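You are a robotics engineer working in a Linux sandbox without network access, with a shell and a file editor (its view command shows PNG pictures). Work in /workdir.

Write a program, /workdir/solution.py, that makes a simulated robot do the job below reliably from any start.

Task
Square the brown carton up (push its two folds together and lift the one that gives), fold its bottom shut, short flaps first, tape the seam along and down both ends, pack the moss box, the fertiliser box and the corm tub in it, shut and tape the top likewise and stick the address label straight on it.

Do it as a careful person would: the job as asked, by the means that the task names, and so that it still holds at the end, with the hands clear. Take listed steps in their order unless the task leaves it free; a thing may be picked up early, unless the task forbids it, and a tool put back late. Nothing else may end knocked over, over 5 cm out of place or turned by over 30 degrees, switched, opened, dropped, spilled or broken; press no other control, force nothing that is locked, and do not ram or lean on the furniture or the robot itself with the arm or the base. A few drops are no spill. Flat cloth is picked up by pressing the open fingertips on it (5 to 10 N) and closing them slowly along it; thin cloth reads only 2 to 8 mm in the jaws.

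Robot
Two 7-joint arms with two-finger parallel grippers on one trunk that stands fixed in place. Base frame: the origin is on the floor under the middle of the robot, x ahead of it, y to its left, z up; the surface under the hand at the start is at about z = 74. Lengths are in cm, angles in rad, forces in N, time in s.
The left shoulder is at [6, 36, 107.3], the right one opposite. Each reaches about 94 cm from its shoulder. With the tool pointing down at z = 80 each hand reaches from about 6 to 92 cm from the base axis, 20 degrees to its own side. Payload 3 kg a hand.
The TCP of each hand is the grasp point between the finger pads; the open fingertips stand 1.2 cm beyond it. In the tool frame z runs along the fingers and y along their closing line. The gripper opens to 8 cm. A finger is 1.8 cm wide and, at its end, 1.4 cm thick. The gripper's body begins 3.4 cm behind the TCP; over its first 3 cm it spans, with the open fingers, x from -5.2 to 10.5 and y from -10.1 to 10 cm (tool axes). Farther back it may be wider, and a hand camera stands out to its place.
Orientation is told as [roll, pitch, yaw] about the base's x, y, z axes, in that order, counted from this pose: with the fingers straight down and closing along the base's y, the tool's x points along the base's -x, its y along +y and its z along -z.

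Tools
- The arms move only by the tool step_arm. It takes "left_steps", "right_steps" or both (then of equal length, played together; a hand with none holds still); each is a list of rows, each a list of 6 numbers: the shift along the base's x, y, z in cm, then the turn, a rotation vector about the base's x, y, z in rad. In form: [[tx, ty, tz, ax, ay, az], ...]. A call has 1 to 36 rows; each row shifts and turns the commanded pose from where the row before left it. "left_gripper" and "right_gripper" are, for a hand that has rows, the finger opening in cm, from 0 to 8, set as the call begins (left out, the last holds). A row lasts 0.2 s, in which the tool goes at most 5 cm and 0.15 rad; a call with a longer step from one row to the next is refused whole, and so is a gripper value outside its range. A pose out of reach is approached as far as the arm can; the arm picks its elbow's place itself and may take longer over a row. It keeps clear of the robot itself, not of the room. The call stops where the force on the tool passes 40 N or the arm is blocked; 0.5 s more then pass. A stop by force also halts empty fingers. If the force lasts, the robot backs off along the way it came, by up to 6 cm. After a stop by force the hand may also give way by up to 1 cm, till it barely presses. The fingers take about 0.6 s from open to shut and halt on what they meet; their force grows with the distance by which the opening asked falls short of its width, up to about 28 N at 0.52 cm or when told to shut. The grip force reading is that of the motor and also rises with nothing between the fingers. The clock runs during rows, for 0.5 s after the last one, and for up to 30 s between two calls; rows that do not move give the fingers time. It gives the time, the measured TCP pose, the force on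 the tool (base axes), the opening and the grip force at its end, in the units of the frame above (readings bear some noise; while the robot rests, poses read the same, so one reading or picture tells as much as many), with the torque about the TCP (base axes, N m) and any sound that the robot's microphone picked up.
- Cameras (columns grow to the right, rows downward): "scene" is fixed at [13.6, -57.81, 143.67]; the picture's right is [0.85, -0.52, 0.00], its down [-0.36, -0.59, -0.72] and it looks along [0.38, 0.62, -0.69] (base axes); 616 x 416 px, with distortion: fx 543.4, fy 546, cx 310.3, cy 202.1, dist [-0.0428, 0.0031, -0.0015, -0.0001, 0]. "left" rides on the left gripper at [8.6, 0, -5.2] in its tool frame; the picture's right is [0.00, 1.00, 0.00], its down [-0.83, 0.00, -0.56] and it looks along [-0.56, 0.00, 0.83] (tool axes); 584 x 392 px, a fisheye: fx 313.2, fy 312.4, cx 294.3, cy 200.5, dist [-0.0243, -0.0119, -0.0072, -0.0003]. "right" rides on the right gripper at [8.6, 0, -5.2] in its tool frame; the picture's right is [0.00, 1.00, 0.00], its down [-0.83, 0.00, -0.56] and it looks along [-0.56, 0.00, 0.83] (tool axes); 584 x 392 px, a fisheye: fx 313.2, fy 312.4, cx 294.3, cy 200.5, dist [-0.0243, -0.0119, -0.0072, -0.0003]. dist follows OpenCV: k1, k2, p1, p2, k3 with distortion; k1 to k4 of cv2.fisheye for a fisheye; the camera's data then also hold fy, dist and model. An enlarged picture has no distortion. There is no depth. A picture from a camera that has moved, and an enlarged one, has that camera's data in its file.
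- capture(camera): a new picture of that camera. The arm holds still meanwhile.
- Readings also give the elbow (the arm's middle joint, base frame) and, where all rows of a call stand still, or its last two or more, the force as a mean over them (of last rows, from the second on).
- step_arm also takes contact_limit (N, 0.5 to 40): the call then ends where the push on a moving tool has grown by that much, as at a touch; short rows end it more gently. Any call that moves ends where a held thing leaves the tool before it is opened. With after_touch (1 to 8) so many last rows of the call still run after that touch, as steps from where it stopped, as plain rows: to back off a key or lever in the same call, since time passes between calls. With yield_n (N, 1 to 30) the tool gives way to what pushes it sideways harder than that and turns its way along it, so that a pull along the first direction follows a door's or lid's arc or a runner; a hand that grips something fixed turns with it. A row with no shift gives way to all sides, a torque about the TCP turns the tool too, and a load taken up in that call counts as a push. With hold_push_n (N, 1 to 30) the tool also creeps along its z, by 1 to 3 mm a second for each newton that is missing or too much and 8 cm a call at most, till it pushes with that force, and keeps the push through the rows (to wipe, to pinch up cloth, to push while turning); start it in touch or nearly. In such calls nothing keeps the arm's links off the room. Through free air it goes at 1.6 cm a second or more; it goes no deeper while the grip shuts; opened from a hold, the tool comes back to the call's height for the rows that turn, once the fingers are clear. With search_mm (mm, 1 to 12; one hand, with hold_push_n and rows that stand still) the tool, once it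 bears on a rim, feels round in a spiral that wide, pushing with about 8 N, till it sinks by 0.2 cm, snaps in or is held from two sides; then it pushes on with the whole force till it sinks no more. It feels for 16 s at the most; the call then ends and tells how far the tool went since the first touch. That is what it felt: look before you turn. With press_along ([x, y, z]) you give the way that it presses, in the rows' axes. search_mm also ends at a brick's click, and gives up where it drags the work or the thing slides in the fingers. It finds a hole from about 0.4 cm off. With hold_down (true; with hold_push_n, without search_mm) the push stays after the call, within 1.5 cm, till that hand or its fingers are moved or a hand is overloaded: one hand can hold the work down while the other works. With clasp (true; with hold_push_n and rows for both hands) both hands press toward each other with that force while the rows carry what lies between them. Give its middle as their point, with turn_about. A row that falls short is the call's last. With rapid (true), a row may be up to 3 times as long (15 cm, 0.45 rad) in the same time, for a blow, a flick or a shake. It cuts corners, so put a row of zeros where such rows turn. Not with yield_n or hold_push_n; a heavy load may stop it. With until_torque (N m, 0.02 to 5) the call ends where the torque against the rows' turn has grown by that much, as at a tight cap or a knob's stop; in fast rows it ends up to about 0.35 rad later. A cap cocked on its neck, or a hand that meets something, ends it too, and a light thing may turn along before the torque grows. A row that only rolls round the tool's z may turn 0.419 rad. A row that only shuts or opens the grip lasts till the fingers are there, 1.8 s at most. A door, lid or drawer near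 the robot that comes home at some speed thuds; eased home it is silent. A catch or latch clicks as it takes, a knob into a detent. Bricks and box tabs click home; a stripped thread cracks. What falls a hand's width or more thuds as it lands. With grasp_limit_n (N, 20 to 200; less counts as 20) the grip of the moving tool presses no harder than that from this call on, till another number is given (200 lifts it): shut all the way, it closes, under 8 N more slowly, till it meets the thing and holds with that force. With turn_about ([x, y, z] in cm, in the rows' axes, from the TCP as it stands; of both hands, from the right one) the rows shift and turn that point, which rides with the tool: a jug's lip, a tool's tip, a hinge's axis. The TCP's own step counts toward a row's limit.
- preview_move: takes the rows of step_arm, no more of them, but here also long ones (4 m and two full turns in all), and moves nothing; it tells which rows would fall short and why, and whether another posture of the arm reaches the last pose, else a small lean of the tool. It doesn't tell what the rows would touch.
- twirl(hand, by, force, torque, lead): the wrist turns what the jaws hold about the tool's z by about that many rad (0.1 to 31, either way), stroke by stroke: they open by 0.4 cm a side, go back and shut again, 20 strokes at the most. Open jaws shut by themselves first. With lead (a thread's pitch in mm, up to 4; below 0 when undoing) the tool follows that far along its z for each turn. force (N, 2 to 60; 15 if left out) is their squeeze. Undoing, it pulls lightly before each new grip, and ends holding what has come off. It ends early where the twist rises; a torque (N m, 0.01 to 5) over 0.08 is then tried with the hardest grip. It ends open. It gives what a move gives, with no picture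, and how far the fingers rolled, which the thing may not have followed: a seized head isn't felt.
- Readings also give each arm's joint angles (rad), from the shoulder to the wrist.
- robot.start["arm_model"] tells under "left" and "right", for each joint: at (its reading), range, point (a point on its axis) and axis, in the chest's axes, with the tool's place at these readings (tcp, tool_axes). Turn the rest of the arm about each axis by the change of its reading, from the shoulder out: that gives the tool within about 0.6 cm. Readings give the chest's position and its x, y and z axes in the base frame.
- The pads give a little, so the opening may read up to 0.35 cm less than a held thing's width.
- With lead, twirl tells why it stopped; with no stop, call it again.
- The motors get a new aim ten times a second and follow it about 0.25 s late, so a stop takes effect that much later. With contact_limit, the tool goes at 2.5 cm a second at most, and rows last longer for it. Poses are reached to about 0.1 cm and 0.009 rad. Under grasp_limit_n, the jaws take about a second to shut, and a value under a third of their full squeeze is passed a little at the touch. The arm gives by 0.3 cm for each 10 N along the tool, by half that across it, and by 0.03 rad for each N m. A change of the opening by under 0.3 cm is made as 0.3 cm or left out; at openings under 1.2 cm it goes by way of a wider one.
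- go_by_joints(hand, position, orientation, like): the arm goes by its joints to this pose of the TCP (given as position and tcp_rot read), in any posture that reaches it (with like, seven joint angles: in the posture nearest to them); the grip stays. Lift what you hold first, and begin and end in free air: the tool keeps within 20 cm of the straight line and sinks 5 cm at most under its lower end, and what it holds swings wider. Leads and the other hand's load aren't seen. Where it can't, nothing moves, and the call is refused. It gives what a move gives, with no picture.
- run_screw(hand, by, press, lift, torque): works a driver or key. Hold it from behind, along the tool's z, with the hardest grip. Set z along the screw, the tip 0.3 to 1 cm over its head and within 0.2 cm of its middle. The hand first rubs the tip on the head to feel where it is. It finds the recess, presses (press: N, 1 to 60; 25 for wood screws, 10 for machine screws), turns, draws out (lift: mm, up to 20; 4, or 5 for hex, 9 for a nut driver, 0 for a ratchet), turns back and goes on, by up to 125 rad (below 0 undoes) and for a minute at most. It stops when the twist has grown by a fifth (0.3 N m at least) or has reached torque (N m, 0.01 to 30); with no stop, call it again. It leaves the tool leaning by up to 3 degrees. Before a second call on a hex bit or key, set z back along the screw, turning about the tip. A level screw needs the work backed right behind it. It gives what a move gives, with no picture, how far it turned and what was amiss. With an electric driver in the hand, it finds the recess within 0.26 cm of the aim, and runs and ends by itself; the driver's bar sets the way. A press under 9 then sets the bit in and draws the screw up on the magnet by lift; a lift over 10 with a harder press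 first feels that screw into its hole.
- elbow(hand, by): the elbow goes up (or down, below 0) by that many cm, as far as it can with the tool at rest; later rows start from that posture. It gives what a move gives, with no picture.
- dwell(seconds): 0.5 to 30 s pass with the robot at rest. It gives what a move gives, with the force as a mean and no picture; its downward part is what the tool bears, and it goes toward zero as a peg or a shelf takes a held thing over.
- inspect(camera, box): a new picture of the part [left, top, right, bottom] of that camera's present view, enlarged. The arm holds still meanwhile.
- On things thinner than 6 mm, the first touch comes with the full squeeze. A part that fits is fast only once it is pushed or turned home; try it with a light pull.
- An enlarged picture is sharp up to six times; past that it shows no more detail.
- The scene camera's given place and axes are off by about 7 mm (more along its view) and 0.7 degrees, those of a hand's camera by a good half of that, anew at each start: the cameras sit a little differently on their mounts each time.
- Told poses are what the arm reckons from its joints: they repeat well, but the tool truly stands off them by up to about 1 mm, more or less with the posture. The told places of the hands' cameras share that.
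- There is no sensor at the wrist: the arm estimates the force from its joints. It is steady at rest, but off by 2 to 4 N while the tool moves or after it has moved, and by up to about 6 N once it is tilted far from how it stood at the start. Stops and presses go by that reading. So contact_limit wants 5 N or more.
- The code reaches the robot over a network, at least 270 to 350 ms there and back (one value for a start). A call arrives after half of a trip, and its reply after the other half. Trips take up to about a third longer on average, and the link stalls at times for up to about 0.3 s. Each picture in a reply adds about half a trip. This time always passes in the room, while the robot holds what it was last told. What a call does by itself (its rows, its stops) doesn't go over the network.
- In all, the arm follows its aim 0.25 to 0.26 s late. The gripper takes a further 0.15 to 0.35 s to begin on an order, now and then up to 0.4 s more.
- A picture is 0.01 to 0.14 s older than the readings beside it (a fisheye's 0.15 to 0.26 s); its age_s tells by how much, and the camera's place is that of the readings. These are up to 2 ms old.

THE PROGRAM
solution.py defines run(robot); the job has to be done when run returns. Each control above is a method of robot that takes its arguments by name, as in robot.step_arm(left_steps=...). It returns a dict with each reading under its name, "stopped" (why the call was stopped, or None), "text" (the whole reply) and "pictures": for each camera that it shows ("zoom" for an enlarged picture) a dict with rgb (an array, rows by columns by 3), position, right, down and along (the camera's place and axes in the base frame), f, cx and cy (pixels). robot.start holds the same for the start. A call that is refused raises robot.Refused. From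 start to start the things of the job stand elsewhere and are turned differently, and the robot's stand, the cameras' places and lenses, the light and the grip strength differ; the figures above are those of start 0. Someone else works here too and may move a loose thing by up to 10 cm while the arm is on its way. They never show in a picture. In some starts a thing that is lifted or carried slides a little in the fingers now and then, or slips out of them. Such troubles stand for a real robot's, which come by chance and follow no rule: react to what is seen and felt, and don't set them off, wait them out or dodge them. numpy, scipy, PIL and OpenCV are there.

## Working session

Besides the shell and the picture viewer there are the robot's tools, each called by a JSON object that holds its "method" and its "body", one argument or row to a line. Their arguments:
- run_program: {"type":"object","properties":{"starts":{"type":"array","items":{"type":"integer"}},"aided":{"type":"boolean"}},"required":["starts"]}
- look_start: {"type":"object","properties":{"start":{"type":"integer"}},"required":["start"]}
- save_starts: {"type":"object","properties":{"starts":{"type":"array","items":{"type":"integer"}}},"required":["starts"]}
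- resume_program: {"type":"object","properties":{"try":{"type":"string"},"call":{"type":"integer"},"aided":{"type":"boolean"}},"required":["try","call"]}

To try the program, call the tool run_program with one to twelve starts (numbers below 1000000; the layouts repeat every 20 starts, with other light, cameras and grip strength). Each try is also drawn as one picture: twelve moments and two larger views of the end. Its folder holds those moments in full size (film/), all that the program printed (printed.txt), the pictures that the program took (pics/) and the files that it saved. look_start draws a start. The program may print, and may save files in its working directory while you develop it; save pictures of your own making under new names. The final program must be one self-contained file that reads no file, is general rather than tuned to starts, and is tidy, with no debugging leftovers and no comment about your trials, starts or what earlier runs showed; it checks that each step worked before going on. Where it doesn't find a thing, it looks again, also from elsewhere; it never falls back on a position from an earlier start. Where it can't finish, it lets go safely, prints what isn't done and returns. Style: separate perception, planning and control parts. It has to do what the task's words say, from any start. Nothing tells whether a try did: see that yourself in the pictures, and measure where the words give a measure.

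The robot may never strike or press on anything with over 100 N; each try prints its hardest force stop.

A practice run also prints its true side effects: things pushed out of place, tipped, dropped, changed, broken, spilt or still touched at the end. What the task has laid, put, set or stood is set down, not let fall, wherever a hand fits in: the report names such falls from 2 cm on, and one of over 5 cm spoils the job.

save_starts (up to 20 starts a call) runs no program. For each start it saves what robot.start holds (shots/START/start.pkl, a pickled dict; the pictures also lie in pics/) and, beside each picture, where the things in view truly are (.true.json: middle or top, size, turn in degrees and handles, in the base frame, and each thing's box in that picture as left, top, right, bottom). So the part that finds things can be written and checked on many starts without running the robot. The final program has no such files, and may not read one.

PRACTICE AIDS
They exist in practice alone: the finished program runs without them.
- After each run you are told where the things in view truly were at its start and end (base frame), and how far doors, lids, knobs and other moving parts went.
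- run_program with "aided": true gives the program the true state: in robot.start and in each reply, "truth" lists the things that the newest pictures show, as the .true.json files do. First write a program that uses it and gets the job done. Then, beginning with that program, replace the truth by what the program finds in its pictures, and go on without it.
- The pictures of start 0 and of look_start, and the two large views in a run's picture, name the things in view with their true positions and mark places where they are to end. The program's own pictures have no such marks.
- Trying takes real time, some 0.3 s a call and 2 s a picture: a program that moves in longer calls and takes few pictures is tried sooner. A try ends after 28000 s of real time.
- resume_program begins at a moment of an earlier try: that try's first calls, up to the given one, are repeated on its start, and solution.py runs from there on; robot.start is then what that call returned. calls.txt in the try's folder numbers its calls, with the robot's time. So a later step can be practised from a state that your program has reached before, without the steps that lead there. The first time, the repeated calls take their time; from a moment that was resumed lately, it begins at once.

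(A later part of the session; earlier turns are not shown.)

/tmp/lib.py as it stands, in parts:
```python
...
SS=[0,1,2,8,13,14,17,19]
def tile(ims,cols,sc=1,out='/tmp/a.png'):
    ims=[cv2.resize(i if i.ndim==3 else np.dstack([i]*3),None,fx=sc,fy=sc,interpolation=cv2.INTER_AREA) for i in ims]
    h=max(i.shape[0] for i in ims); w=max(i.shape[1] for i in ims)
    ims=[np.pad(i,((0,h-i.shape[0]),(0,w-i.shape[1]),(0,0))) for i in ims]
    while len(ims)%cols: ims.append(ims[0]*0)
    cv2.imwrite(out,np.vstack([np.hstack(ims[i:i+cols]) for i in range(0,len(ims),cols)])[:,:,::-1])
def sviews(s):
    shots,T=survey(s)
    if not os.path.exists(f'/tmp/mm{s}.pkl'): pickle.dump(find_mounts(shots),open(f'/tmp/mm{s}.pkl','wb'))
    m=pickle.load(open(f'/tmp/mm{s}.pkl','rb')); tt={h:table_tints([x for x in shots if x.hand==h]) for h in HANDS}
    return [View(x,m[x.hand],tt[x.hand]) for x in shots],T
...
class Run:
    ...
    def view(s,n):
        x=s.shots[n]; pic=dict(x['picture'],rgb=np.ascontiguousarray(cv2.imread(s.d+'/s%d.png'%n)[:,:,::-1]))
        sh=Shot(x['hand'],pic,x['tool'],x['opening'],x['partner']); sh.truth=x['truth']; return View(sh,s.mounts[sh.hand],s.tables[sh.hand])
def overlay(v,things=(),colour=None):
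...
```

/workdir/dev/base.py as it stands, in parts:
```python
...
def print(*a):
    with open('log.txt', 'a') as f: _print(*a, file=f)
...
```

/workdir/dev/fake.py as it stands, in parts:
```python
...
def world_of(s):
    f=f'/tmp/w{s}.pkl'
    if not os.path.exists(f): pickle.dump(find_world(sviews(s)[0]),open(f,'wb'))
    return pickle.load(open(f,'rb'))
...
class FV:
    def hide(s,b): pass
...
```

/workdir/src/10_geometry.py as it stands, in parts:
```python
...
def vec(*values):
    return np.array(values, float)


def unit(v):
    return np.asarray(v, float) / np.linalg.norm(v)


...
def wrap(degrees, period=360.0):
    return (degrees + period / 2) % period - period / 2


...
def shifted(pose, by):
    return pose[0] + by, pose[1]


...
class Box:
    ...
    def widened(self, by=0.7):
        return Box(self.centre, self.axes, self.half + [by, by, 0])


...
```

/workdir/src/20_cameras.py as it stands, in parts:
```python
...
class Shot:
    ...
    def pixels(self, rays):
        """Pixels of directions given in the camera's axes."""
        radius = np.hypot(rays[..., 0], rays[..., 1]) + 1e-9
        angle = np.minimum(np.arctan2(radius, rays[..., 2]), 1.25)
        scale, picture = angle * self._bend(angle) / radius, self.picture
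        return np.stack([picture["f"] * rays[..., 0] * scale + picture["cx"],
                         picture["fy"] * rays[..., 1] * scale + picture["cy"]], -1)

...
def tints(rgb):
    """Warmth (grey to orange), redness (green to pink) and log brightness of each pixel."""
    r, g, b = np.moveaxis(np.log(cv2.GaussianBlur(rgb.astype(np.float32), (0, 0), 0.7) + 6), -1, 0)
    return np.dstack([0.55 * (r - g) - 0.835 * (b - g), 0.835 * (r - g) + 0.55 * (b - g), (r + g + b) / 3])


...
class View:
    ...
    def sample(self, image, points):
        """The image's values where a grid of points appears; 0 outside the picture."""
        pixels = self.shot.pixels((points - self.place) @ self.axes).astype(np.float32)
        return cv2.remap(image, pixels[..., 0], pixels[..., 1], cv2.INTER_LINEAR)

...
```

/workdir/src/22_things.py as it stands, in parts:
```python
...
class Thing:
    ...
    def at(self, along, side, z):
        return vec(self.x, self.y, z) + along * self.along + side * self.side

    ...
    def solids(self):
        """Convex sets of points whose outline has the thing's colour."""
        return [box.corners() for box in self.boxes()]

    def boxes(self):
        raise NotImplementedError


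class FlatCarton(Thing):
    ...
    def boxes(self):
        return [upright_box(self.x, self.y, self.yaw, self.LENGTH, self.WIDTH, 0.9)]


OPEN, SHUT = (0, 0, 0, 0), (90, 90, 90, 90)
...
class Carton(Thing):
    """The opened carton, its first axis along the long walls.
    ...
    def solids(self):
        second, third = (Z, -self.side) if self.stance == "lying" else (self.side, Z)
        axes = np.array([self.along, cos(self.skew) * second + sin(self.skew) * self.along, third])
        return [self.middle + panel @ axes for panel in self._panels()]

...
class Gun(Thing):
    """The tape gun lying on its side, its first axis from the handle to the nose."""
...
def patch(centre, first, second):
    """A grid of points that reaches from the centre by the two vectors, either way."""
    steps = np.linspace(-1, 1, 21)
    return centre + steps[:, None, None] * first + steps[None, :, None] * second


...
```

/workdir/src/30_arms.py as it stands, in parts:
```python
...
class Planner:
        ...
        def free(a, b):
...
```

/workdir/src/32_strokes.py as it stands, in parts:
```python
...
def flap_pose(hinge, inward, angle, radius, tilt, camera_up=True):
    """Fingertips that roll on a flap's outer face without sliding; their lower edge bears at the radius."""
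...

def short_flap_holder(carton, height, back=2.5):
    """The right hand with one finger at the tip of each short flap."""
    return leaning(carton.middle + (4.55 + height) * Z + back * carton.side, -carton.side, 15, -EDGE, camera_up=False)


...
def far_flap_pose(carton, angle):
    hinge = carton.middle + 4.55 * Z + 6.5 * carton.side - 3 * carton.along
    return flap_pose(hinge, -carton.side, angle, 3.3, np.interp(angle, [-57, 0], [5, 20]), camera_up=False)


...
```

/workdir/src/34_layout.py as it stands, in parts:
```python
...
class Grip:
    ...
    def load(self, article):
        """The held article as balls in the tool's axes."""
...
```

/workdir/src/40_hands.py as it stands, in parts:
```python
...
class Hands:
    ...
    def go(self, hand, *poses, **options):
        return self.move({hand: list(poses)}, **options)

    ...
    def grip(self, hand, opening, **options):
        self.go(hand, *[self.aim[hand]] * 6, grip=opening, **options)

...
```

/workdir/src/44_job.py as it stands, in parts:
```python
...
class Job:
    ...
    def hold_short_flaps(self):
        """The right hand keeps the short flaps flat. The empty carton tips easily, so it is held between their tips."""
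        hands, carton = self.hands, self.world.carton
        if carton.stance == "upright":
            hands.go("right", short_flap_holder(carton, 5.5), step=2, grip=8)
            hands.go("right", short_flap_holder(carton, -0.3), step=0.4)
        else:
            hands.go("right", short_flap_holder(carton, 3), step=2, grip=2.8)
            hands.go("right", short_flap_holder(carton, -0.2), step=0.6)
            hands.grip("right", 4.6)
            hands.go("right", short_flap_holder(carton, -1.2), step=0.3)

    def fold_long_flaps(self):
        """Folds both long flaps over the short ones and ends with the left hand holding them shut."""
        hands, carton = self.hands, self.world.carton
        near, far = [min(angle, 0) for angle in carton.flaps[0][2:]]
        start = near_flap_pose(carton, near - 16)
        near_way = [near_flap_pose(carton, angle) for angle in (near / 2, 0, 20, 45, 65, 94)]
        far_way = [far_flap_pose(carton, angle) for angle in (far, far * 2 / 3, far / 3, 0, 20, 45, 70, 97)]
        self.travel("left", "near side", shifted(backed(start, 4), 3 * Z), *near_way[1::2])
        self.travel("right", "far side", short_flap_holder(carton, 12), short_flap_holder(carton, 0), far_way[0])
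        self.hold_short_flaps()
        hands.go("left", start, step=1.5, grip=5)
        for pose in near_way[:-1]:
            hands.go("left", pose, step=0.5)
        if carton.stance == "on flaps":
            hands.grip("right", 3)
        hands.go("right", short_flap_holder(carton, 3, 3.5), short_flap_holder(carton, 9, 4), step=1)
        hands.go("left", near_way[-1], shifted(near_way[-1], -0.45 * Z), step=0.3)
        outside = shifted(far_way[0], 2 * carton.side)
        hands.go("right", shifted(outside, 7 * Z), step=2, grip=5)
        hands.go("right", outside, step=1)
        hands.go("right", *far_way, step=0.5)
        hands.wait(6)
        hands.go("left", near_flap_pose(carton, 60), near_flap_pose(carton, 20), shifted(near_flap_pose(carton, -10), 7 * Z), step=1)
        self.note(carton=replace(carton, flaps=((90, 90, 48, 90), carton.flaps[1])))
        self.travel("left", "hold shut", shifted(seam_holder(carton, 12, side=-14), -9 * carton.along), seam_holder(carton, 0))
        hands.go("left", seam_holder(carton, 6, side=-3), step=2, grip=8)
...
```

```bash
cd /workdir && ./lg 065_start16 130
```

```text
STEP 5 shut and tape the bottom call 115 t=252
  #118 hold_short_flaps:313 R(54.0 -14.1 94.0) F(0 -1 2) o2.81 |(51.9 -14.2) y-85 z85.1 w88 T?,0,0,1 B80,80,0,0
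  #122 hold_short_flaps:314 R(54.0 -14.1 90.8) F(2 -1 1) o2.81 |(51.9 -14.2) y-85 z85.1 w88 T?,0,0,1 B80,80,0,0
  #126 hold_short_flaps:315 R(54.0 -14.1 90.9) F(2 -1 2) o4.51 |(51.9 -14.2) y-85 z85.1 w88 T?,0,0,1 B80,80,0,0
  #130 hold_short_flaps:316 R(54.0 -14.1 89.9) F(1 -1 2) o4.38 |(51.9 -14.2) y-85 z85.1 w88 T?,0,0,1 B88,88,0,0
  #134 fold_long_flaps:328 L(42.5 -15.0 94.6) F(-2 -3 1) o5.03 |(51.9 -14.2) y-85 z85.1 wNone T?,0,0,1 B88,88,0,0
  #138 fold_long_flaps:330 L(43.9 -14.9 94.9) F(-4 -2 0) o5.03 |(51.9 -14.2) y-85 z85.2 wNone T?,0,0,1 B88,88,3,0
  #142 fold_long_flaps:330 L(43.9 -14.8 94.9) F(-4 -2 0) o5.03 |(51.9 -14.2) y-85 z85.2 wNone T?,0,0,1 B88,88,3,0
  #146 fold_long_flaps:330 L(45.6 -14.7 94.7) F(-7 -2 2) o5.03 |(52.0 -14.2) y-85 z85.2 wNone T?,0,0,1 B88,88,19,0
  #150 fold_long_flaps:330 L(47.0 -14.7 94.0) F(-9 -3 3) o5.03 |(52.1 -14.2) y-85 z85.2 wNone T?,0,0,2 B87,88,40,0
  #154 fold_long_flaps:330 L(47.9 -14.7 93.1) F(-9 -4 3) o5.01 |(52.1 -14.2) y-85 z85.1 w89 T?,0,0,2 B88,88,60,0
  #158 fold_long_flaps:332 R(54.1 -14.1 89.9) F(1 -1 1) o2.98 |(52.6 -14.1) y-85 z85.1 wNone T?,0,0,3 B88,86,58,0
  #162 fold_long_flaps:333 R(55.5 -13.9 100.0) F(0 -1 -1) o2.98 |(52.6 -14.0) y-85 z85.1 w89 T?,0,-1,3 B88,86,57,0
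  #166 fold_long_flaps:334 L(48.9 -14.6 91.5) F(-4 -0 19) o5.03 |(55.0 -13.8) y-85 z85.1 w89 T0,0,-8,8 B89,88,71,0
  #170 fold_long_flaps:336 R(61.7 -10.4 102.5) F(1 -2 0) o4.99 |(55.2 -13.8) y-85 z85.1 w89 T0,0,-9,? B89,88,71,0
  #174 fold_long_flaps:337 R(62.3 -10.3 97.4) F(2 -2 36) o4.99 |(55.4 -13.8) y-85 z85.0 w89 T0,0,-10,? B88,88,68,-4
  #178 fold_long_flaps:338 R(54.6 -11.0 91.0) F(2 -2 2) o4.99 |(56.8 -13.8) y-85 z85.1 w89 T0,0,0,6 B89,84,39,25
  #182 dwel fold_long_flaps:339 L(49.0 -14.4 90.6) F(0 -2 -1) o5.03 R(54.6 -11.0 91.0) F(2 -2 2) o4.99 |(56.8 -13.9) y-85 z85.1 wNone T?,0,0,6 B89,84,39,25
  #186 fold_long_flaps:340 L(43.0 -14.9 101.7) F(-0 -2 -1) o5.03 |(56.8 -13.9) y-85 z85.1 wNone T?,0,0,6 B89,84,39,25
  #193 fold_long_flaps:343 L(49.1 -19.6 97.3) F(-1 -1 -0) o8.00 |(56.8 -13.9) y-85 z85.1 wNone T?,0,0,6 B89,84,39,25
  #197 fold_long_flaps:344 L(52.0 -19.7 93.5) F(-7 0 25) o7.92 |(55.5 -13.9) y-77 z85.6 wNone T0,0,0,6 B107,86,61,16
  #201 fold_long_flaps:345 L(52.0 -19.9 93.0) F(-1 3 5) o7.96 |(55.2 -14.1) y-76 z85.6 wNone T0,0,1,5 B110,87,66,12 STOP row 9 (left hand): the force on the to
TROUBLE 5 a move was stopped: row 9 (left hand): the force on the tool passed its limit at 43 N (the readings are from after the stop); the commanded pose is now th
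<run_path>.Trouble: a move was stopped: row 9 (left hand): the force on the tool passed its limit at 43 N (the readings are from after the stop); the commanded pose
```

```bash
cd /workdir && python3 - <<'E'
p='src/32_strokes.py'; s=open(p).read()
s=s.replace("back=2.5)","back=2.7)").replace("flap_pose(hinge, -carton.side, angle, 3.3,","flap_pose(hinge, -carton.side, angle, 3.8,")
open(p,'w').write(s)
p='src/44_job.py'; s=open(p).read()
a=s.index('        for pose in near_way[:-1]:'); b=s.index('        outside = shifted(far_way[0]')
s=s[:a]+'''        hands.go("left", *near_way, step=0.5)
        hands.go("left", shifted(near_way[-1], -0.35 * Z), step=0.2)
        if carton.stance == "on flaps":
            hands.grip("right", 3)
        hands.go("right", short_flap_holder(carton, 3, 3.3), short_flap_holder(carton, 9, 4), step=1)
'''+s[b:]
s=s.replace("short_flap_holder(carton, -1.2), step=0.3","short_flap_holder(carton, -1.4), step=0.3").replace("(near / 2, 0, 20, 45, 65, 94)]","(near / 2, 0, 20, 45, 70, 94)]")
open(p,'w').write(s)
E
PEEK="fold_long_flaps run_tape" ./build 99 063_start16 5
```

```text
call 115
```

{"method": "resume_program", "body": {
  "try": "063_start16",
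  "call": 115,
  "aided": true
}}

```text
start 16: the program ran to its end; ended at 702 s after 262 calls; force stops 0; side effects: none; picture: runs/066_start16/film.png
truly, at the start (base frame, cm): brown carton middle [46.3, -8.7, 74.2], turned -107.0 degrees; moss box middle [50.7, 20.8, 76.0], turned -178.0 degrees; brown carton inside top [42.5, -7.5, 80.8], turned -107.0 degrees; fertiliser box middle [50.4, 8.2, 75.5], turned 41.0 degrees; corm tub middle [40.1, 19.6, 76.6], turned 119.0 degrees; address label middle [63.3, 18.0, 81.5], turned -85.0 degrees; brown carton back top flap middle [50.1, -23.4, 75.0], turned to 0.0 degrees (shut 90.0, open 0.0); brown carton right top flap middle [48.7, -26.6, 74.4], turned to -0.0 degrees (shut 90.0, open 0.0); brown carton back wall middle [42.6, -21.1, 75.0], turned to 178.0 degrees (shut 90.0, open 0.0); label feeder middle [67.2, 18.3, 77.7], turned -85.0 degrees; brown carton front top flap middle [53.9, -11.0, 74.2], turned to 0.0 degrees (shut 90.0, open 0.0); brown carton right wall middle [41.5, -24.5, 74.4], turned to 2.0 degrees (shut 90.0, open 0.0); brown carton left top flap middle [54.5, -7.5, 74.8], turned to 0.0 degrees (shut 90.0, open 0.0); green tape gun middle [51.8, -42.9, 76.9], turned 2.0 degrees; brown carton left wall middle [47.3, -5.3, 74.8], turned to 2.0 degrees (shut 90.0, open 0.0); brown carton back bottom flap middle [35.0, -18.8, 75.0], turned to 0.0 degrees (shut 90.0, open 0.0)
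truly, at the end (base frame, cm): brown carton middle [57.8, -14.3, 78.7], turned -92.0 degrees; moss box middle [50.7, 20.8, 76.0], turned -178.0 degrees; brown carton inside top [51.1, -14.0, 74.8], turned -92.0 degrees; fertiliser box middle [50.4, 8.2, 75.5], turned 41.0 degrees; corm tub middle [40.1, 19.6, 76.6], turned 119.0 degrees; address label middle [63.3, 18.0, 81.5], turned -85.0 degrees; brown carton right top flap middle [50.7, -24.3, 86.2], turned to -0.0 degrees (shut 90.0, open 0.0); brown carton left top flap middle [51.5, -4.0, 86.2], turned to 0.1 degrees (shut 90.0, open 0.0); seedling pot middle [44.5, -59.5, 78.0], turned 170.0 degrees; green tape gun middle [52.2, -42.9, 76.9], turned 2.0 degrees; square post middle [61.7, -59.5, 83.2], turned -90.0 degrees; seedling pot middle [53.0, -59.5, 78.0], turned -170.0 degrees; light module middle [39.6, -65.2, 74.9], turned 90.0 degrees; brown carton back top flap middle [41.6, -13.9, 85.1], turned to -56.9 degrees (shut 90.0, open 0.0); brown carton right wall middle [50.7, -24.3, 78.7], turned to 88.6 degrees (shut 90.0, open 0.0); brown carton left wall middle [51.5, -4.0, 78.7], turned to 88.6 degrees (shut 90.0, open 0.0)
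truly, parts that move: brown carton back top flap turns from 90 (shut) to 0 (open) degrees: 0 at the start, -98.3 to 4.4 on the way, -56.9 at the end; brown carton right top flap turns from 90 (shut) to 0 (open) degrees: -0 at the start, -0 to -0 on the way, -0 at the end; brown carton back wall turns from 90 (shut) to 0 (open) degrees: 178 at the start, 91.2 to 178 on the way, 91.4 at the end; brown carton front top flap turns from 90 (shut) to 0 (open) degrees: 0 at the start, -99 to 15.6 on the way, -57.2 at the end; brown carton right wall turns from 90 (shut) to 0 (open) degrees: 2 at the start, 2 to 88.8 on the way, 88.6 at the end; brown carton left top flap turns from 90 (shut) to 0 (open) degrees: 0 at the start, -4.4 to 0.1 on the way, 0.1 at the end; brown carton left wall turns from 90 (shut) to 0 (open) degrees: 2 at the start, 2 to 88.8 on the way, 88.6 at the end; brown carton back bottom flap turns from 90 (shut) to 0 (open) degrees: 0 at the start, -0.9 to 90.4 on the way, 90 at the end
```

```bash
cd /workdir && ./lg 066_start16 130
```

```text
STEP 5 shut and tape the bottom call 115 t=252
  #118 hold_short_flaps:313 R(54.3 -14.0 94.0) F(0 -1 1) o2.81
  #119 hold_short_flaps:314 R(54.3 -14.0 90.8) F(0 -2 2) o2.81
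  #120 hold_short_flaps:315 R(54.3 -14.0 90.9) F(0 -1 3) o4.51
  #121 hold_short_flaps:316 R(54.3 -14.0 89.8) F(1 -3 6) o4.38
  #122 fold_long_flaps:328 L(42.4 -14.9 94.6) F(-2 -1 0) o5.03 |(51.9 -14.2) y-85 z85.1 w88 T?,0,0,1 B90,90,0,-1
  #126 fold_long_flaps:329 L(49.1 -14.4 91.3) F(0 -3 5) o5.03 |(52.0 -14.2) y-85 z85.1 w89 T?,0,2,1 B90,90,88,-1
  #130 fold_long_flaps:330 L(49.0 -14.5 91.1) F(-0 -3 8) o5.03 |(52.0 -14.2) y-85 z85.1 w89 T?,0,2,1 B90,90,90,-1
  #134 fold_long_flaps:332 R(54.3 -14.0 89.7) F(0 -1 2) o2.98 |(52.0 -14.2) y-85 z85.1 w89 T?,0,2,1 B90,90,90,-1
  #138 fold_long_flaps:333 R(55.6 -13.9 100.1) F(1 -1 1) o2.98 |(52.0 -14.2) y-85 z85.1 w89 T?,0,2,1 B90,90,90,-1
  #142 fold_long_flaps:335 R(61.8 -10.3 103.0) F(-1 -2 1) o4.99 |(52.0 -14.2) y-85 z85.1 w89 T?,0,2,1 B90,90,90,-1
  #146 fold_long_flaps:336 R(61.8 -10.4 96.0) F(-0 -2 0) o4.99 |(52.0 -14.2) y-85 z85.1 w89 T?,0,2,1 B90,90,90,-1
  #150 fold_long_flaps:337 R(54.4 -11.0 91.8) F(3 -4 18) o4.98 |(50.2 -14.3) y-85 z85.0 w89 T0,?,16,4 B90,90,90,77
  #154 dwel fold_long_flaps:338 L(49.0 -14.4 91.0) F(-1 -3 5) o5.03 R(54.3 -11.0 91.6) F(1 -3 14) o4.98 |(50.2 -14.3) y-85 z85.0 w89 T0,?,15,4 B90,90,90,80
  #158 fold_long_flaps:339 L(43.0 -15.0 101.8) F(0 -2 -1) o5.03 |(50.2 -14.3) y-85 z85.1 w89 T0,?,10,3 B89,89,53,82
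  #165 fold_long_flaps:342 L(49.2 -19.5 97.2) F(-1 -0 0) o8.00 |(50.1 -14.3) y-85 z85.1 w89 T0,0,8,2 B?,89,53,83
  #169 fold_long_flaps:343 L(52.2 -19.3 92.4) F(-2 -2 4) o8.00 |(50.2 -14.3) y-85 z85.1 w89 T0,0,?,2 B89,89,80,83
  #173 fold_long_flaps:344 L(52.2 -19.4 91.2) F(-0 -2 18) o8.00 |(50.1 -14.3) y-85 z85.1 w89 T0,0,?,2 B90,90,90,90
  #177 fold_long_flaps:345 R(57.1 -10.7 107.0) F(-0 -2 -0) o4.99 |(50.1 -14.3) y-85 z85.1 w89 T?,0,9,2 B90,90,90,90
  FIT Carton  (49.8 -14.8 -85.8 -1.1 90.0 90.0 90.0 90.0) v2 ERR 0.41 -0.40 -0.4 | z85.1 w88 T0,0,8,2 B90,90,90,90
  #186 lean_holder:349 L(53.1 -18.8 91.2) F(-1 -1 15) o8.00
  FIT Gun  (51.7 -42.9 2.2) v1 
  FIT Gun  (51.8 -42.9 2.2) v1 ERR 0.04 -0.02 0.2 | z76.9 tilt0
  #192 take_gun:365 R(47.5 -44.8 79.9) F(-0 -0 -0) o4.49
  #193 take_gun:366 R(47.5 -44.7 76.9) F(0 -1 1) o4.49
  #194 take_gun:368 R(47.5 -44.7 76.9) F(-1 -1 0) o2.19
  #195 take_gun:374 R(47.5 -44.8 79.8) F(1 -0 -4) o2.21
  #196 take_gun:375 R(47.6 -44.8 85.8) F(0 -0 -6) o2.21
  REFUSED go_by_joints it found no way there; nothing moved
  #197 travel:25 R(52.0 -54.1 112.0) F(1 -0 -5) o2.21
  #198 lean_holder:349 L(52.3 -19.4 91.2) F(-0 -1 16) o8.00
  #201 run_tape:395 R(49.0 -4.3 104.6) F(2 -4 -2) o2.19 |(50.2 -14.3) y-85 z85.1 w88 T0,0,7,3 B90,90,90,90
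  #205 run_tape:396 R(49.1 -6.0 104.5) F(2 -1 -2) o2.21 |(50.2 -14.3) y-85 z85.1 w88 T0,0,7,3 B90,90,90,90
  #209 run_tape:397 R(49.3 -7.7 104.7) F(1 5 -4) o2.29 |(50.2 -14.5) y-84 z85.1 w89 T0,0,7,3 B90,90,90,90
  #213 run_tape:398 R(49.3 -7.8 108.2) F(2 -1 -2) o2.28 |(50.2 -14.5) y-84 z85.1 w89 T0,0,7,3 B90,90,90,90
  #217 run_tape:399 R(49.7 -12.8 109.4) F(0 -2 8) o2.21 |(50.2 -14.5) y-84 z85.1 w89 T0,0,7,3 B90,90,90,90 rip, rip, rip
  #221 run_tape:400 L(52.2 -19.2 93.3) F(-0 -2 -1) o8.00 |(50.2 -14.5) y-84 z85.1 w89 T0,0,7,3 B90,90,90,90
  #225 run_tape:401 L(40.3 -7.2 97.3) F(1 -2 0) o8.00 |(50.2 -14.5) y-84 z85.1 w89 T0,?,7,? B90,90,90,90
  #233 run_tape:403 R(50.5 -24.2 109.5) F(2 -1 6) o2.21 |(50.2 -14.5) y-84 z85.1 w89 T0,?,?,? B90,90,90,90 rip, rip, rip, rip
  #237 run_tape:404 L(49.2 -7.0 93.2) F(-0 1 -1) o7.00 |(50.2 -14.5) y-84 z85.1 w89 T?,0,7,? B90,90,90,90
  #241 run_tape:405 L(49.3 -7.0 91.3) F(-0 -1 14) o7.00 |(50.2 -14.5) y-84 z85.1 w89 T?,0,7,? B90,90,90,90
  #245 run_tape:407 R(51.0 -30.6 107.9) F(2 -1 3) o2.21 |(50.0 -14.5) y-84 z85.1 w89 T?,0,8,? B90,90,90,90 rip
  #249 run_tape:407 R(51.4 -36.3 105.3) F(2 -1 3) o2.21 |(50.0 -14.5) y-84 z85.1 w89 T?,0,9,? B90,90,90,90 rip
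  #253 run_tape:407 R(51.5 -39.5 103.0) F(4 -2 -3) o2.19 |(50.0 -14.5) y-84 z85.1 w89 T?,0,9,? B90,90,90,90
  #257 run_tape:407 R(51.7 -41.2 101.1) F(1 -2 -3) o2.19 |(50.0 -14.5) y-84 z85.1 w89 T?,0,?,? B90,90,90,90
  #261 run_tape:407 R(51.8 -42.2 99.2) F(2 -3 -0) o2.19 |(50.0 -14.5) y-84 z85.1 w89 T?,0,?,? B90,90,90,90
  #265 run_tape:407 R(51.8 -42.2 98.3) F(2 -4 -1) o2.19 |(50.0 -14.5) y-84 z85.1 w89 T?,0,?,? B90,90,90,90
  #269 run_tape:407 R(51.8 -42.2 94.5) F(2 -3 -2) o2.21 |(50.0 -14.5) y-84 z85.1 w89 T?,0,?,? B90,90,90,90
  #273 run_tape:410 R(51.6 -39.5 98.4) F(0 -4 -2) o2.21 |(50.0 -14.5) y-84 z85.1 w89 T?,0,?,? B90,90,90,90
  #277 run_tape:410 R(51.4 -37.0 100.5) F(1 -3 -4) o2.21 |(50.0 -14.5) y-84 z85.1 w89 T?,0,8,? B90,90,90,90
  #281 run_tape:410 R(51.3 -34.9 101.6) F(3 -5 -3) o2.21 |(50.0 -14.5) y-84 z85.1 w89 T?,0,8,? B90,90,90,90
  #285 run_tape:410 R(51.2 -33.5 102.3) F(3 -6 -2) o2.21 |(50.0 -14.5) y-84 z85.1 w89 T?,0,8,? B90,90,90,90 snap
  #289 run_tape:413 R(51.3 -36.5 113.9) F(3 -2 -4) o2.21 |(50.0 -14.5) y-84 z85.1 w89 T?,0,8,? B90,90,90,90
  #293 run_tape:414 L(48.6 1.5 101.3) F(2 -2 -3) o7.00 |(50.0 -14.5) y-84 z85.1 w89 T0,0,6,? B90,90,90,90
  #301 put_gun_back:380 R(47.6 -44.8 78.4) F(1 -1 -4) o2.21
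  #302 put_gun_back:381 R(47.6 -44.8 77.0) F(0 -1 -2) o2.21
  #303 put_gun_back:382 R(47.6 -44.8 76.9) F(1 -0 -0) o4.50
  #304 put_gun_back:385 R(47.5 -44.8 85.9) F(0 -1 -2) o4.50
  FIT Carton  (50.0 -14.5 -83.7 1.9 90.0 90.0 90.0 90.0) v4 ERR 0.03 -0.05 0.6 | z85.1 w89 T0,0,6,? B90,90,90,90
STEP 6 lay the carton down call 315 t=558
  #318 lay_down:236 L(44.4 -1.9 90.7) F(-1 2 -1) o4.99 R(47.4 -28.2 90.6) F(2 1 0) o4.99
  #319 lay_down:237 L(44.5 -1.9 87.6) F(1 1 -1) o4.99 R(47.3 -28.1 87.7) F(2 -1 1) o4.99
  #320 lay_down:238 L(44.6 -2.9 87.7) F(0 2 -2) o4.99 R(47.2 -27.1 87.6) F(3 -1 0) o4.99
  #321 lay_down:239 L(44.7 -3.5 87.7) F(-1 12 3) o4.94 R(47.2 -26.5 87.6) F(5 -12 2) o4.98
  #322 lay_down:240 L(44.7 -3.5 89.0) F(-1 11 -3) o5.01 R(47.3 -26.6 89.1) F(4 -10 -2) o4.99
  #323 lay_down:241 L(51.3 -1.0 86.5) F(-0 11 -2) o4.99 R(52.9 -24.2 86.5) F(2 -11 2) o4.99
  #324 lay_down:242 L(51.2 -0.6 85.3) F(1 -0 0) o4.99 R(52.9 -24.5 85.3) F(2 1 0) o4.99
  #325 lay_down:243 L(51.2 0.6 90.0) F(1 1 -2) o4.99 R(53.0 -25.8 90.0) F(3 -0 -1) o4.99
  #326 lay_down:244 L(51.0 2.5 103.0) F(1 0 -2) o4.99 R(53.1 -27.8 103.0) F(3 -2 1) o4.99
  FIT Carton  (49.2 -12.9 -85.7 -1.2 3.8 5.2 12.0 6.8) v4 ERR -0.02 -0.16 0.3 | z80.8 w89 T0,0,6,1 B90,90,90,90
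STEP 7 stand it upright call 337 t=606
  #339 stand:213 L(36.2 -3.7 84.3) F(-1 -1 -0) o3.00
  #340 stand:214 L(38.8 -3.5 82.8) F(-0 -3 -0) o3.00
  #341 stand:216 L(38.7 -3.5 82.8) F(-0 -3 0) o0.33
  #342 stand:217 L(53.1 -4.2 91.5) F(-1 2 -2) o0.33
  #343 stand:218 L(53.2 -4.1 89.1) F(-1 1 0) o0.33
  #344 stand:219 L(53.2 -4.1 88.7) F(-2 2 4) o0.33
  #345 stand:220 L(53.2 -4.1 88.5) F(-2 1 2) o3.03
  #346 stand:221 L(58.2 -4.2 97.2) F(-3 1 -2) o3.03
  FIT Carton  (51.0 -14.3 -92.6 0.0 34.1 4.5 21.0 9.4) v4 ERR 0.01 0.20 -0.3 | z78.7 w89 T0,0,6,1 B90,90,90,90
STEP 8 spread the top's long flaps call 356 t=648
  #360 spread_flaps:256 L(46.7 -14.2 93.3) F(0 -1 -0) o5.03 R(55.3 -14.4 93.3) F(1 -2 3) o4.99
  #361 spread_flaps:257 L(46.7 -14.3 89.3) F(1 -3 1) o5.03 R(55.3 -14.5 89.3) F(1 -1 2) o4.99
  #362 spread_flaps:258 L(40.0 -13.9 84.2) F(2 -2 6) o5.03 R(61.8 -14.8 84.2) F(1 0 8) o4.99
  #363 dwel spread_flaps:259 L(40.0 -13.9 84.2) F(2 -2 5) o5.03 R(61.8 -14.8 84.2) F(1 -0 7) o4.99
  #364 spread_flaps:260 L(42.4 -14.1 92.1) F(0 -1 -2) o5.03 R(59.4 -14.7 92.0) F(1 -2 -1) o4.99
  #365 spread_flaps:261 L(42.5 -14.0 101.1) F(-1 -2 -2) o5.03 R(59.4 -14.8 101.1) F(0 -2 -0) o4.99
  FIT Carton  (51.0 -14.3 -90.4 0.0 58.1 -2.2 -21.0 -42.4) v4 ERR 0.14 -0.07 1.9 | z78.7 w89 T0,0,-57,-57 B90,90,90,90
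TROUBLE 8 the long flaps do not stay spread
<run_path>.Trouble: the long flaps do not stay spread
```

```bash
cd /workdir; cat > /tmp/t.py <<'E'
exec(open('/workdir/dev/lib.py').read())
R=Run('066_start16'); f=R.fits[-1]; vs=[R.view(n) for n in f['ns']]
t=Carton(51.1,-14.15,-92.3,'upright',((0,0,-57,-57),SHUT))
tile([overlay(v,[t]) for v in vs]+[overlay(v,[t],'card') for v in vs],4,0.6)
E
python3 /tmp/t.py
```

```text
(no output)
```

View /tmp/a.png

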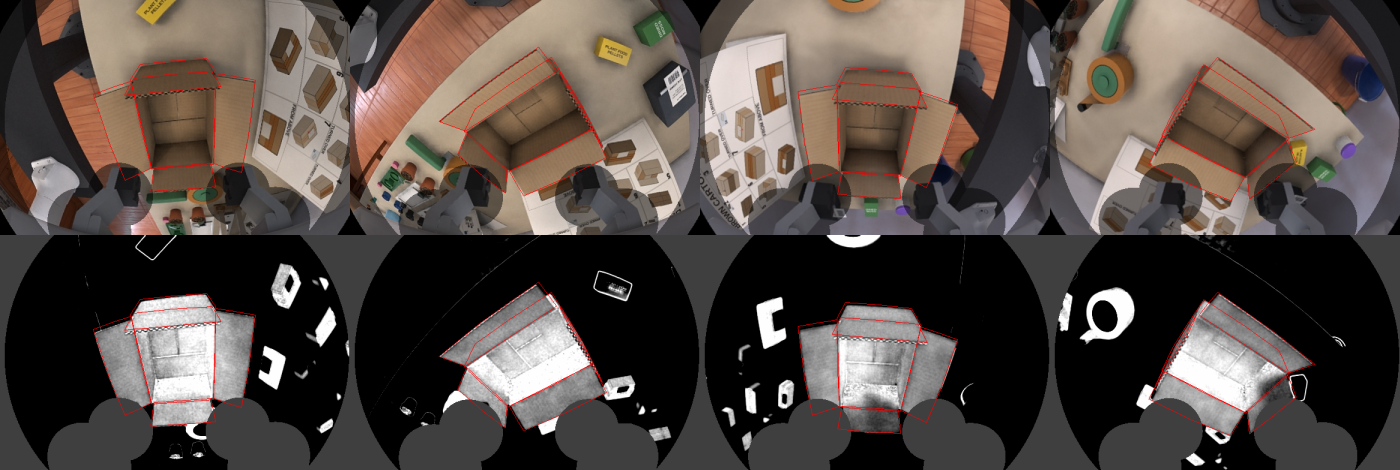

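```bash
cd /workdir && cat >> dev/lib.py <<'E'
def true_carton(T,guess):
    g=lambda n:T.get('brown carton '+n); C=lambda x:vec(*x['centre']); e=None
    for n,s in (('front top flap',1),('front bottom flap',-1),('back top flap',-1),('back bottom flap',1)):
        if g(n): e=s*unit(g(n)['axis']); break
    if e is None or not(g('left wall') and g('right wall')): return None
    yaw=math.degrees(math.atan2(e[1],e[0])); m=(C(g('left wall'))+C(g('right wall')))/2
    up='bottom' if guess.stance=='on flaps' or (guess.stance=='lying' and guess.flaps[1]==OPEN) else 'top'; dn='top' if up=='bottom' else 'bottom'
    names=('left','right','front','back') if up=='bottom' else ('left','right','back','front')
    fl=lambda end,k:tuple(g(a+' '+end+' flap')['now'] if g(a+' '+end+' flap') else guess.flaps[k][i] for i,a in enumerate(names))
    sk=(90-g('left wall')['now'])*(1 if up=='bottom' else -1)
    return Carton(m[0],m[1],guess.yaw+wrap(yaw-guess.yaw,180),guess.stance,(fl(up,0),fl(dn,1)),sk)
def carton_cases(runs):
    for name in runs:
        R=Run(name)
        for f in R.fits:
            if f['guesses'][0][0]=='Carton' and f['ns']:
                gs=[Carton(**g[1]) for g in f['guesses']]; vs=[R.view(n) for n in f['ns']]
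                T={x['name']:x for v in vs for x in v.shot.truth}; t=true_carton(T,gs[0])
                if t:
                    if 'green tape gun' in T:
                        x=T['green tape gun']
                        for v in vs: v.hide([b.widened() for b in Gun(*x['centre'][:2],x['yaw']).boxes()])
                    yield name,f,vs,gs,t
E
cat > /tmp/t.py <<'E'
exec(open('/workdir/dev/lib.py').read())
for name,f,vs,gs,t in carton_cases(['063_start16','066_start16']):
    I=[];O=[]
    for v in vs:
        m=np.zeros(v.free.shape,np.uint8)
        for S in t.solids():
            S2=np.vstack([S]+[(S+x)/2 for x in S]); cv2.fillConvexPoly(m,cv2.convexHull(v.shot.pixels((S2-v.place)@v.axes).astype(np.int32)),1)
        k=np.ones((7,7),np.uint8); i=(cv2.erode(m,k)>0)&(v.free>0); o=(cv2.dilate(m,k,iterations=4)>cv2.dilate(m,k))&(v.free>0)
        I.append(v.tints[i]); O.append(v.tints[o])
    I=np.vstack(I); O=np.vstack(O); O=O[(abs(O[:,1])<.08)]
    print(f['stage'][:22].ljust(22),'in w',np.percentile(I[:,0],[2,10,50,90]),'r',np.percentile(I[:,1],[2,50,98]),'out w',np.percentile(O[:,0],[10,50,75,90,97]))
E
python3 /tmp/t.py; cat > /tmp/t2.py <<'E'
exec(open('/workdir/dev/lib.py').read())
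for s in SS:
    vs,T=sviews(s); W=pickle.load(open(f'/tmp/w{s}.pkl','rb')); c=W.carton; I=[];O=[]
    for v in vs:
        for L,P in((I,patch(c.at(0,0,74.7),14*c.along,9*c.side)),(O,patch(c.at(0,13,74),14*c.along,1*c.side))):
            fr=v.sample(v.free,P)>.99; L.append(v.sample(v.tints,P)[fr])
    I=np.vstack(I);O=np.vstack(O); print(s,np.percentile(I[:,0],[5,50,95]),np.percentile(I[:,1],[5,50,95]),np.percentile(O[:,0],[5,50,95]))
E
python3 /tmp/t2.py
```

```text
square the carton      in w [0.14 0.17 0.2  0.22] r [-0.07  0.02  0.05] out w [-0.04  0.    0.01  0.02  0.03]
stand it bottom up     in w [0.05 0.1  0.2  0.27] r [-0.    0.03  0.06] out w [-0.04  0.01  0.02  0.03  0.29]
fold the bottom's shor in w [0.07 0.13 0.2  0.25] r [-0.    0.03  0.07] out w [-0.04  0.01  0.02  0.03  0.52]
shut and tape the bott in w [0.04 0.11 0.18 0.27] r [0.   0.03 0.1 ] out w [-0.11 -0.02  0.    0.02  0.27]
shut and tape the bott in w [0.12 0.17 0.2  0.21] r [-0.01  0.02  0.04] out w [-0.04 -0.01  0.    0.01  0.02]
shut and tape the bott in w [0.16 0.18 0.2  0.59] r [-0.04  0.02  0.07] out w [-0.06  0.    0.01  0.02  0.03]
lay the carton down    in w [0.15 0.17 0.19 0.21] r [-0.08  0.02  0.04] out w [-0.02 -0.    0.01  0.02  0.03]
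stand it upright       in w [0.11 0.14 0.21 0.25] r [0.   0.03 0.06] out w [-0.04  0.    0.02  0.02  0.19]
spread the top's long  in w [0.1  0.13 0.17 0.22] r [0.01 0.02 0.06] out w [-0.04  0.    0.01  0.02  0.29]
0 [0.18 0.21 0.23] [-0.02  0.02  0.04] [-0.02 -0.    0.01]
1 [0.18 0.22 0.24] [-0.01  0.03  0.04] [0.01 0.03 0.08]
2 [0.2  0.22 0.23] [-0.02  0.02  0.03] [-0.01  0.    0.02]
8 [0.19 0.21 0.22] [-0.    0.02  0.04] [-0.01 -0.    0.01]
13 [0.18 0.21 0.23] [-0.    0.03  0.03] [0.   0.02 0.1 ]
14 [0.19 0.22 0.24] [-0.01  0.02  0.03] [-0.01  0.    0.02]
17 [0.19 0.21 0.22] [-0.    0.02  0.03] [-0.    0.01  0.09]
19 [0.16 0.2  0.24] [-0.01  0.03  0.04] [-0.02  0.02  0.05]
```

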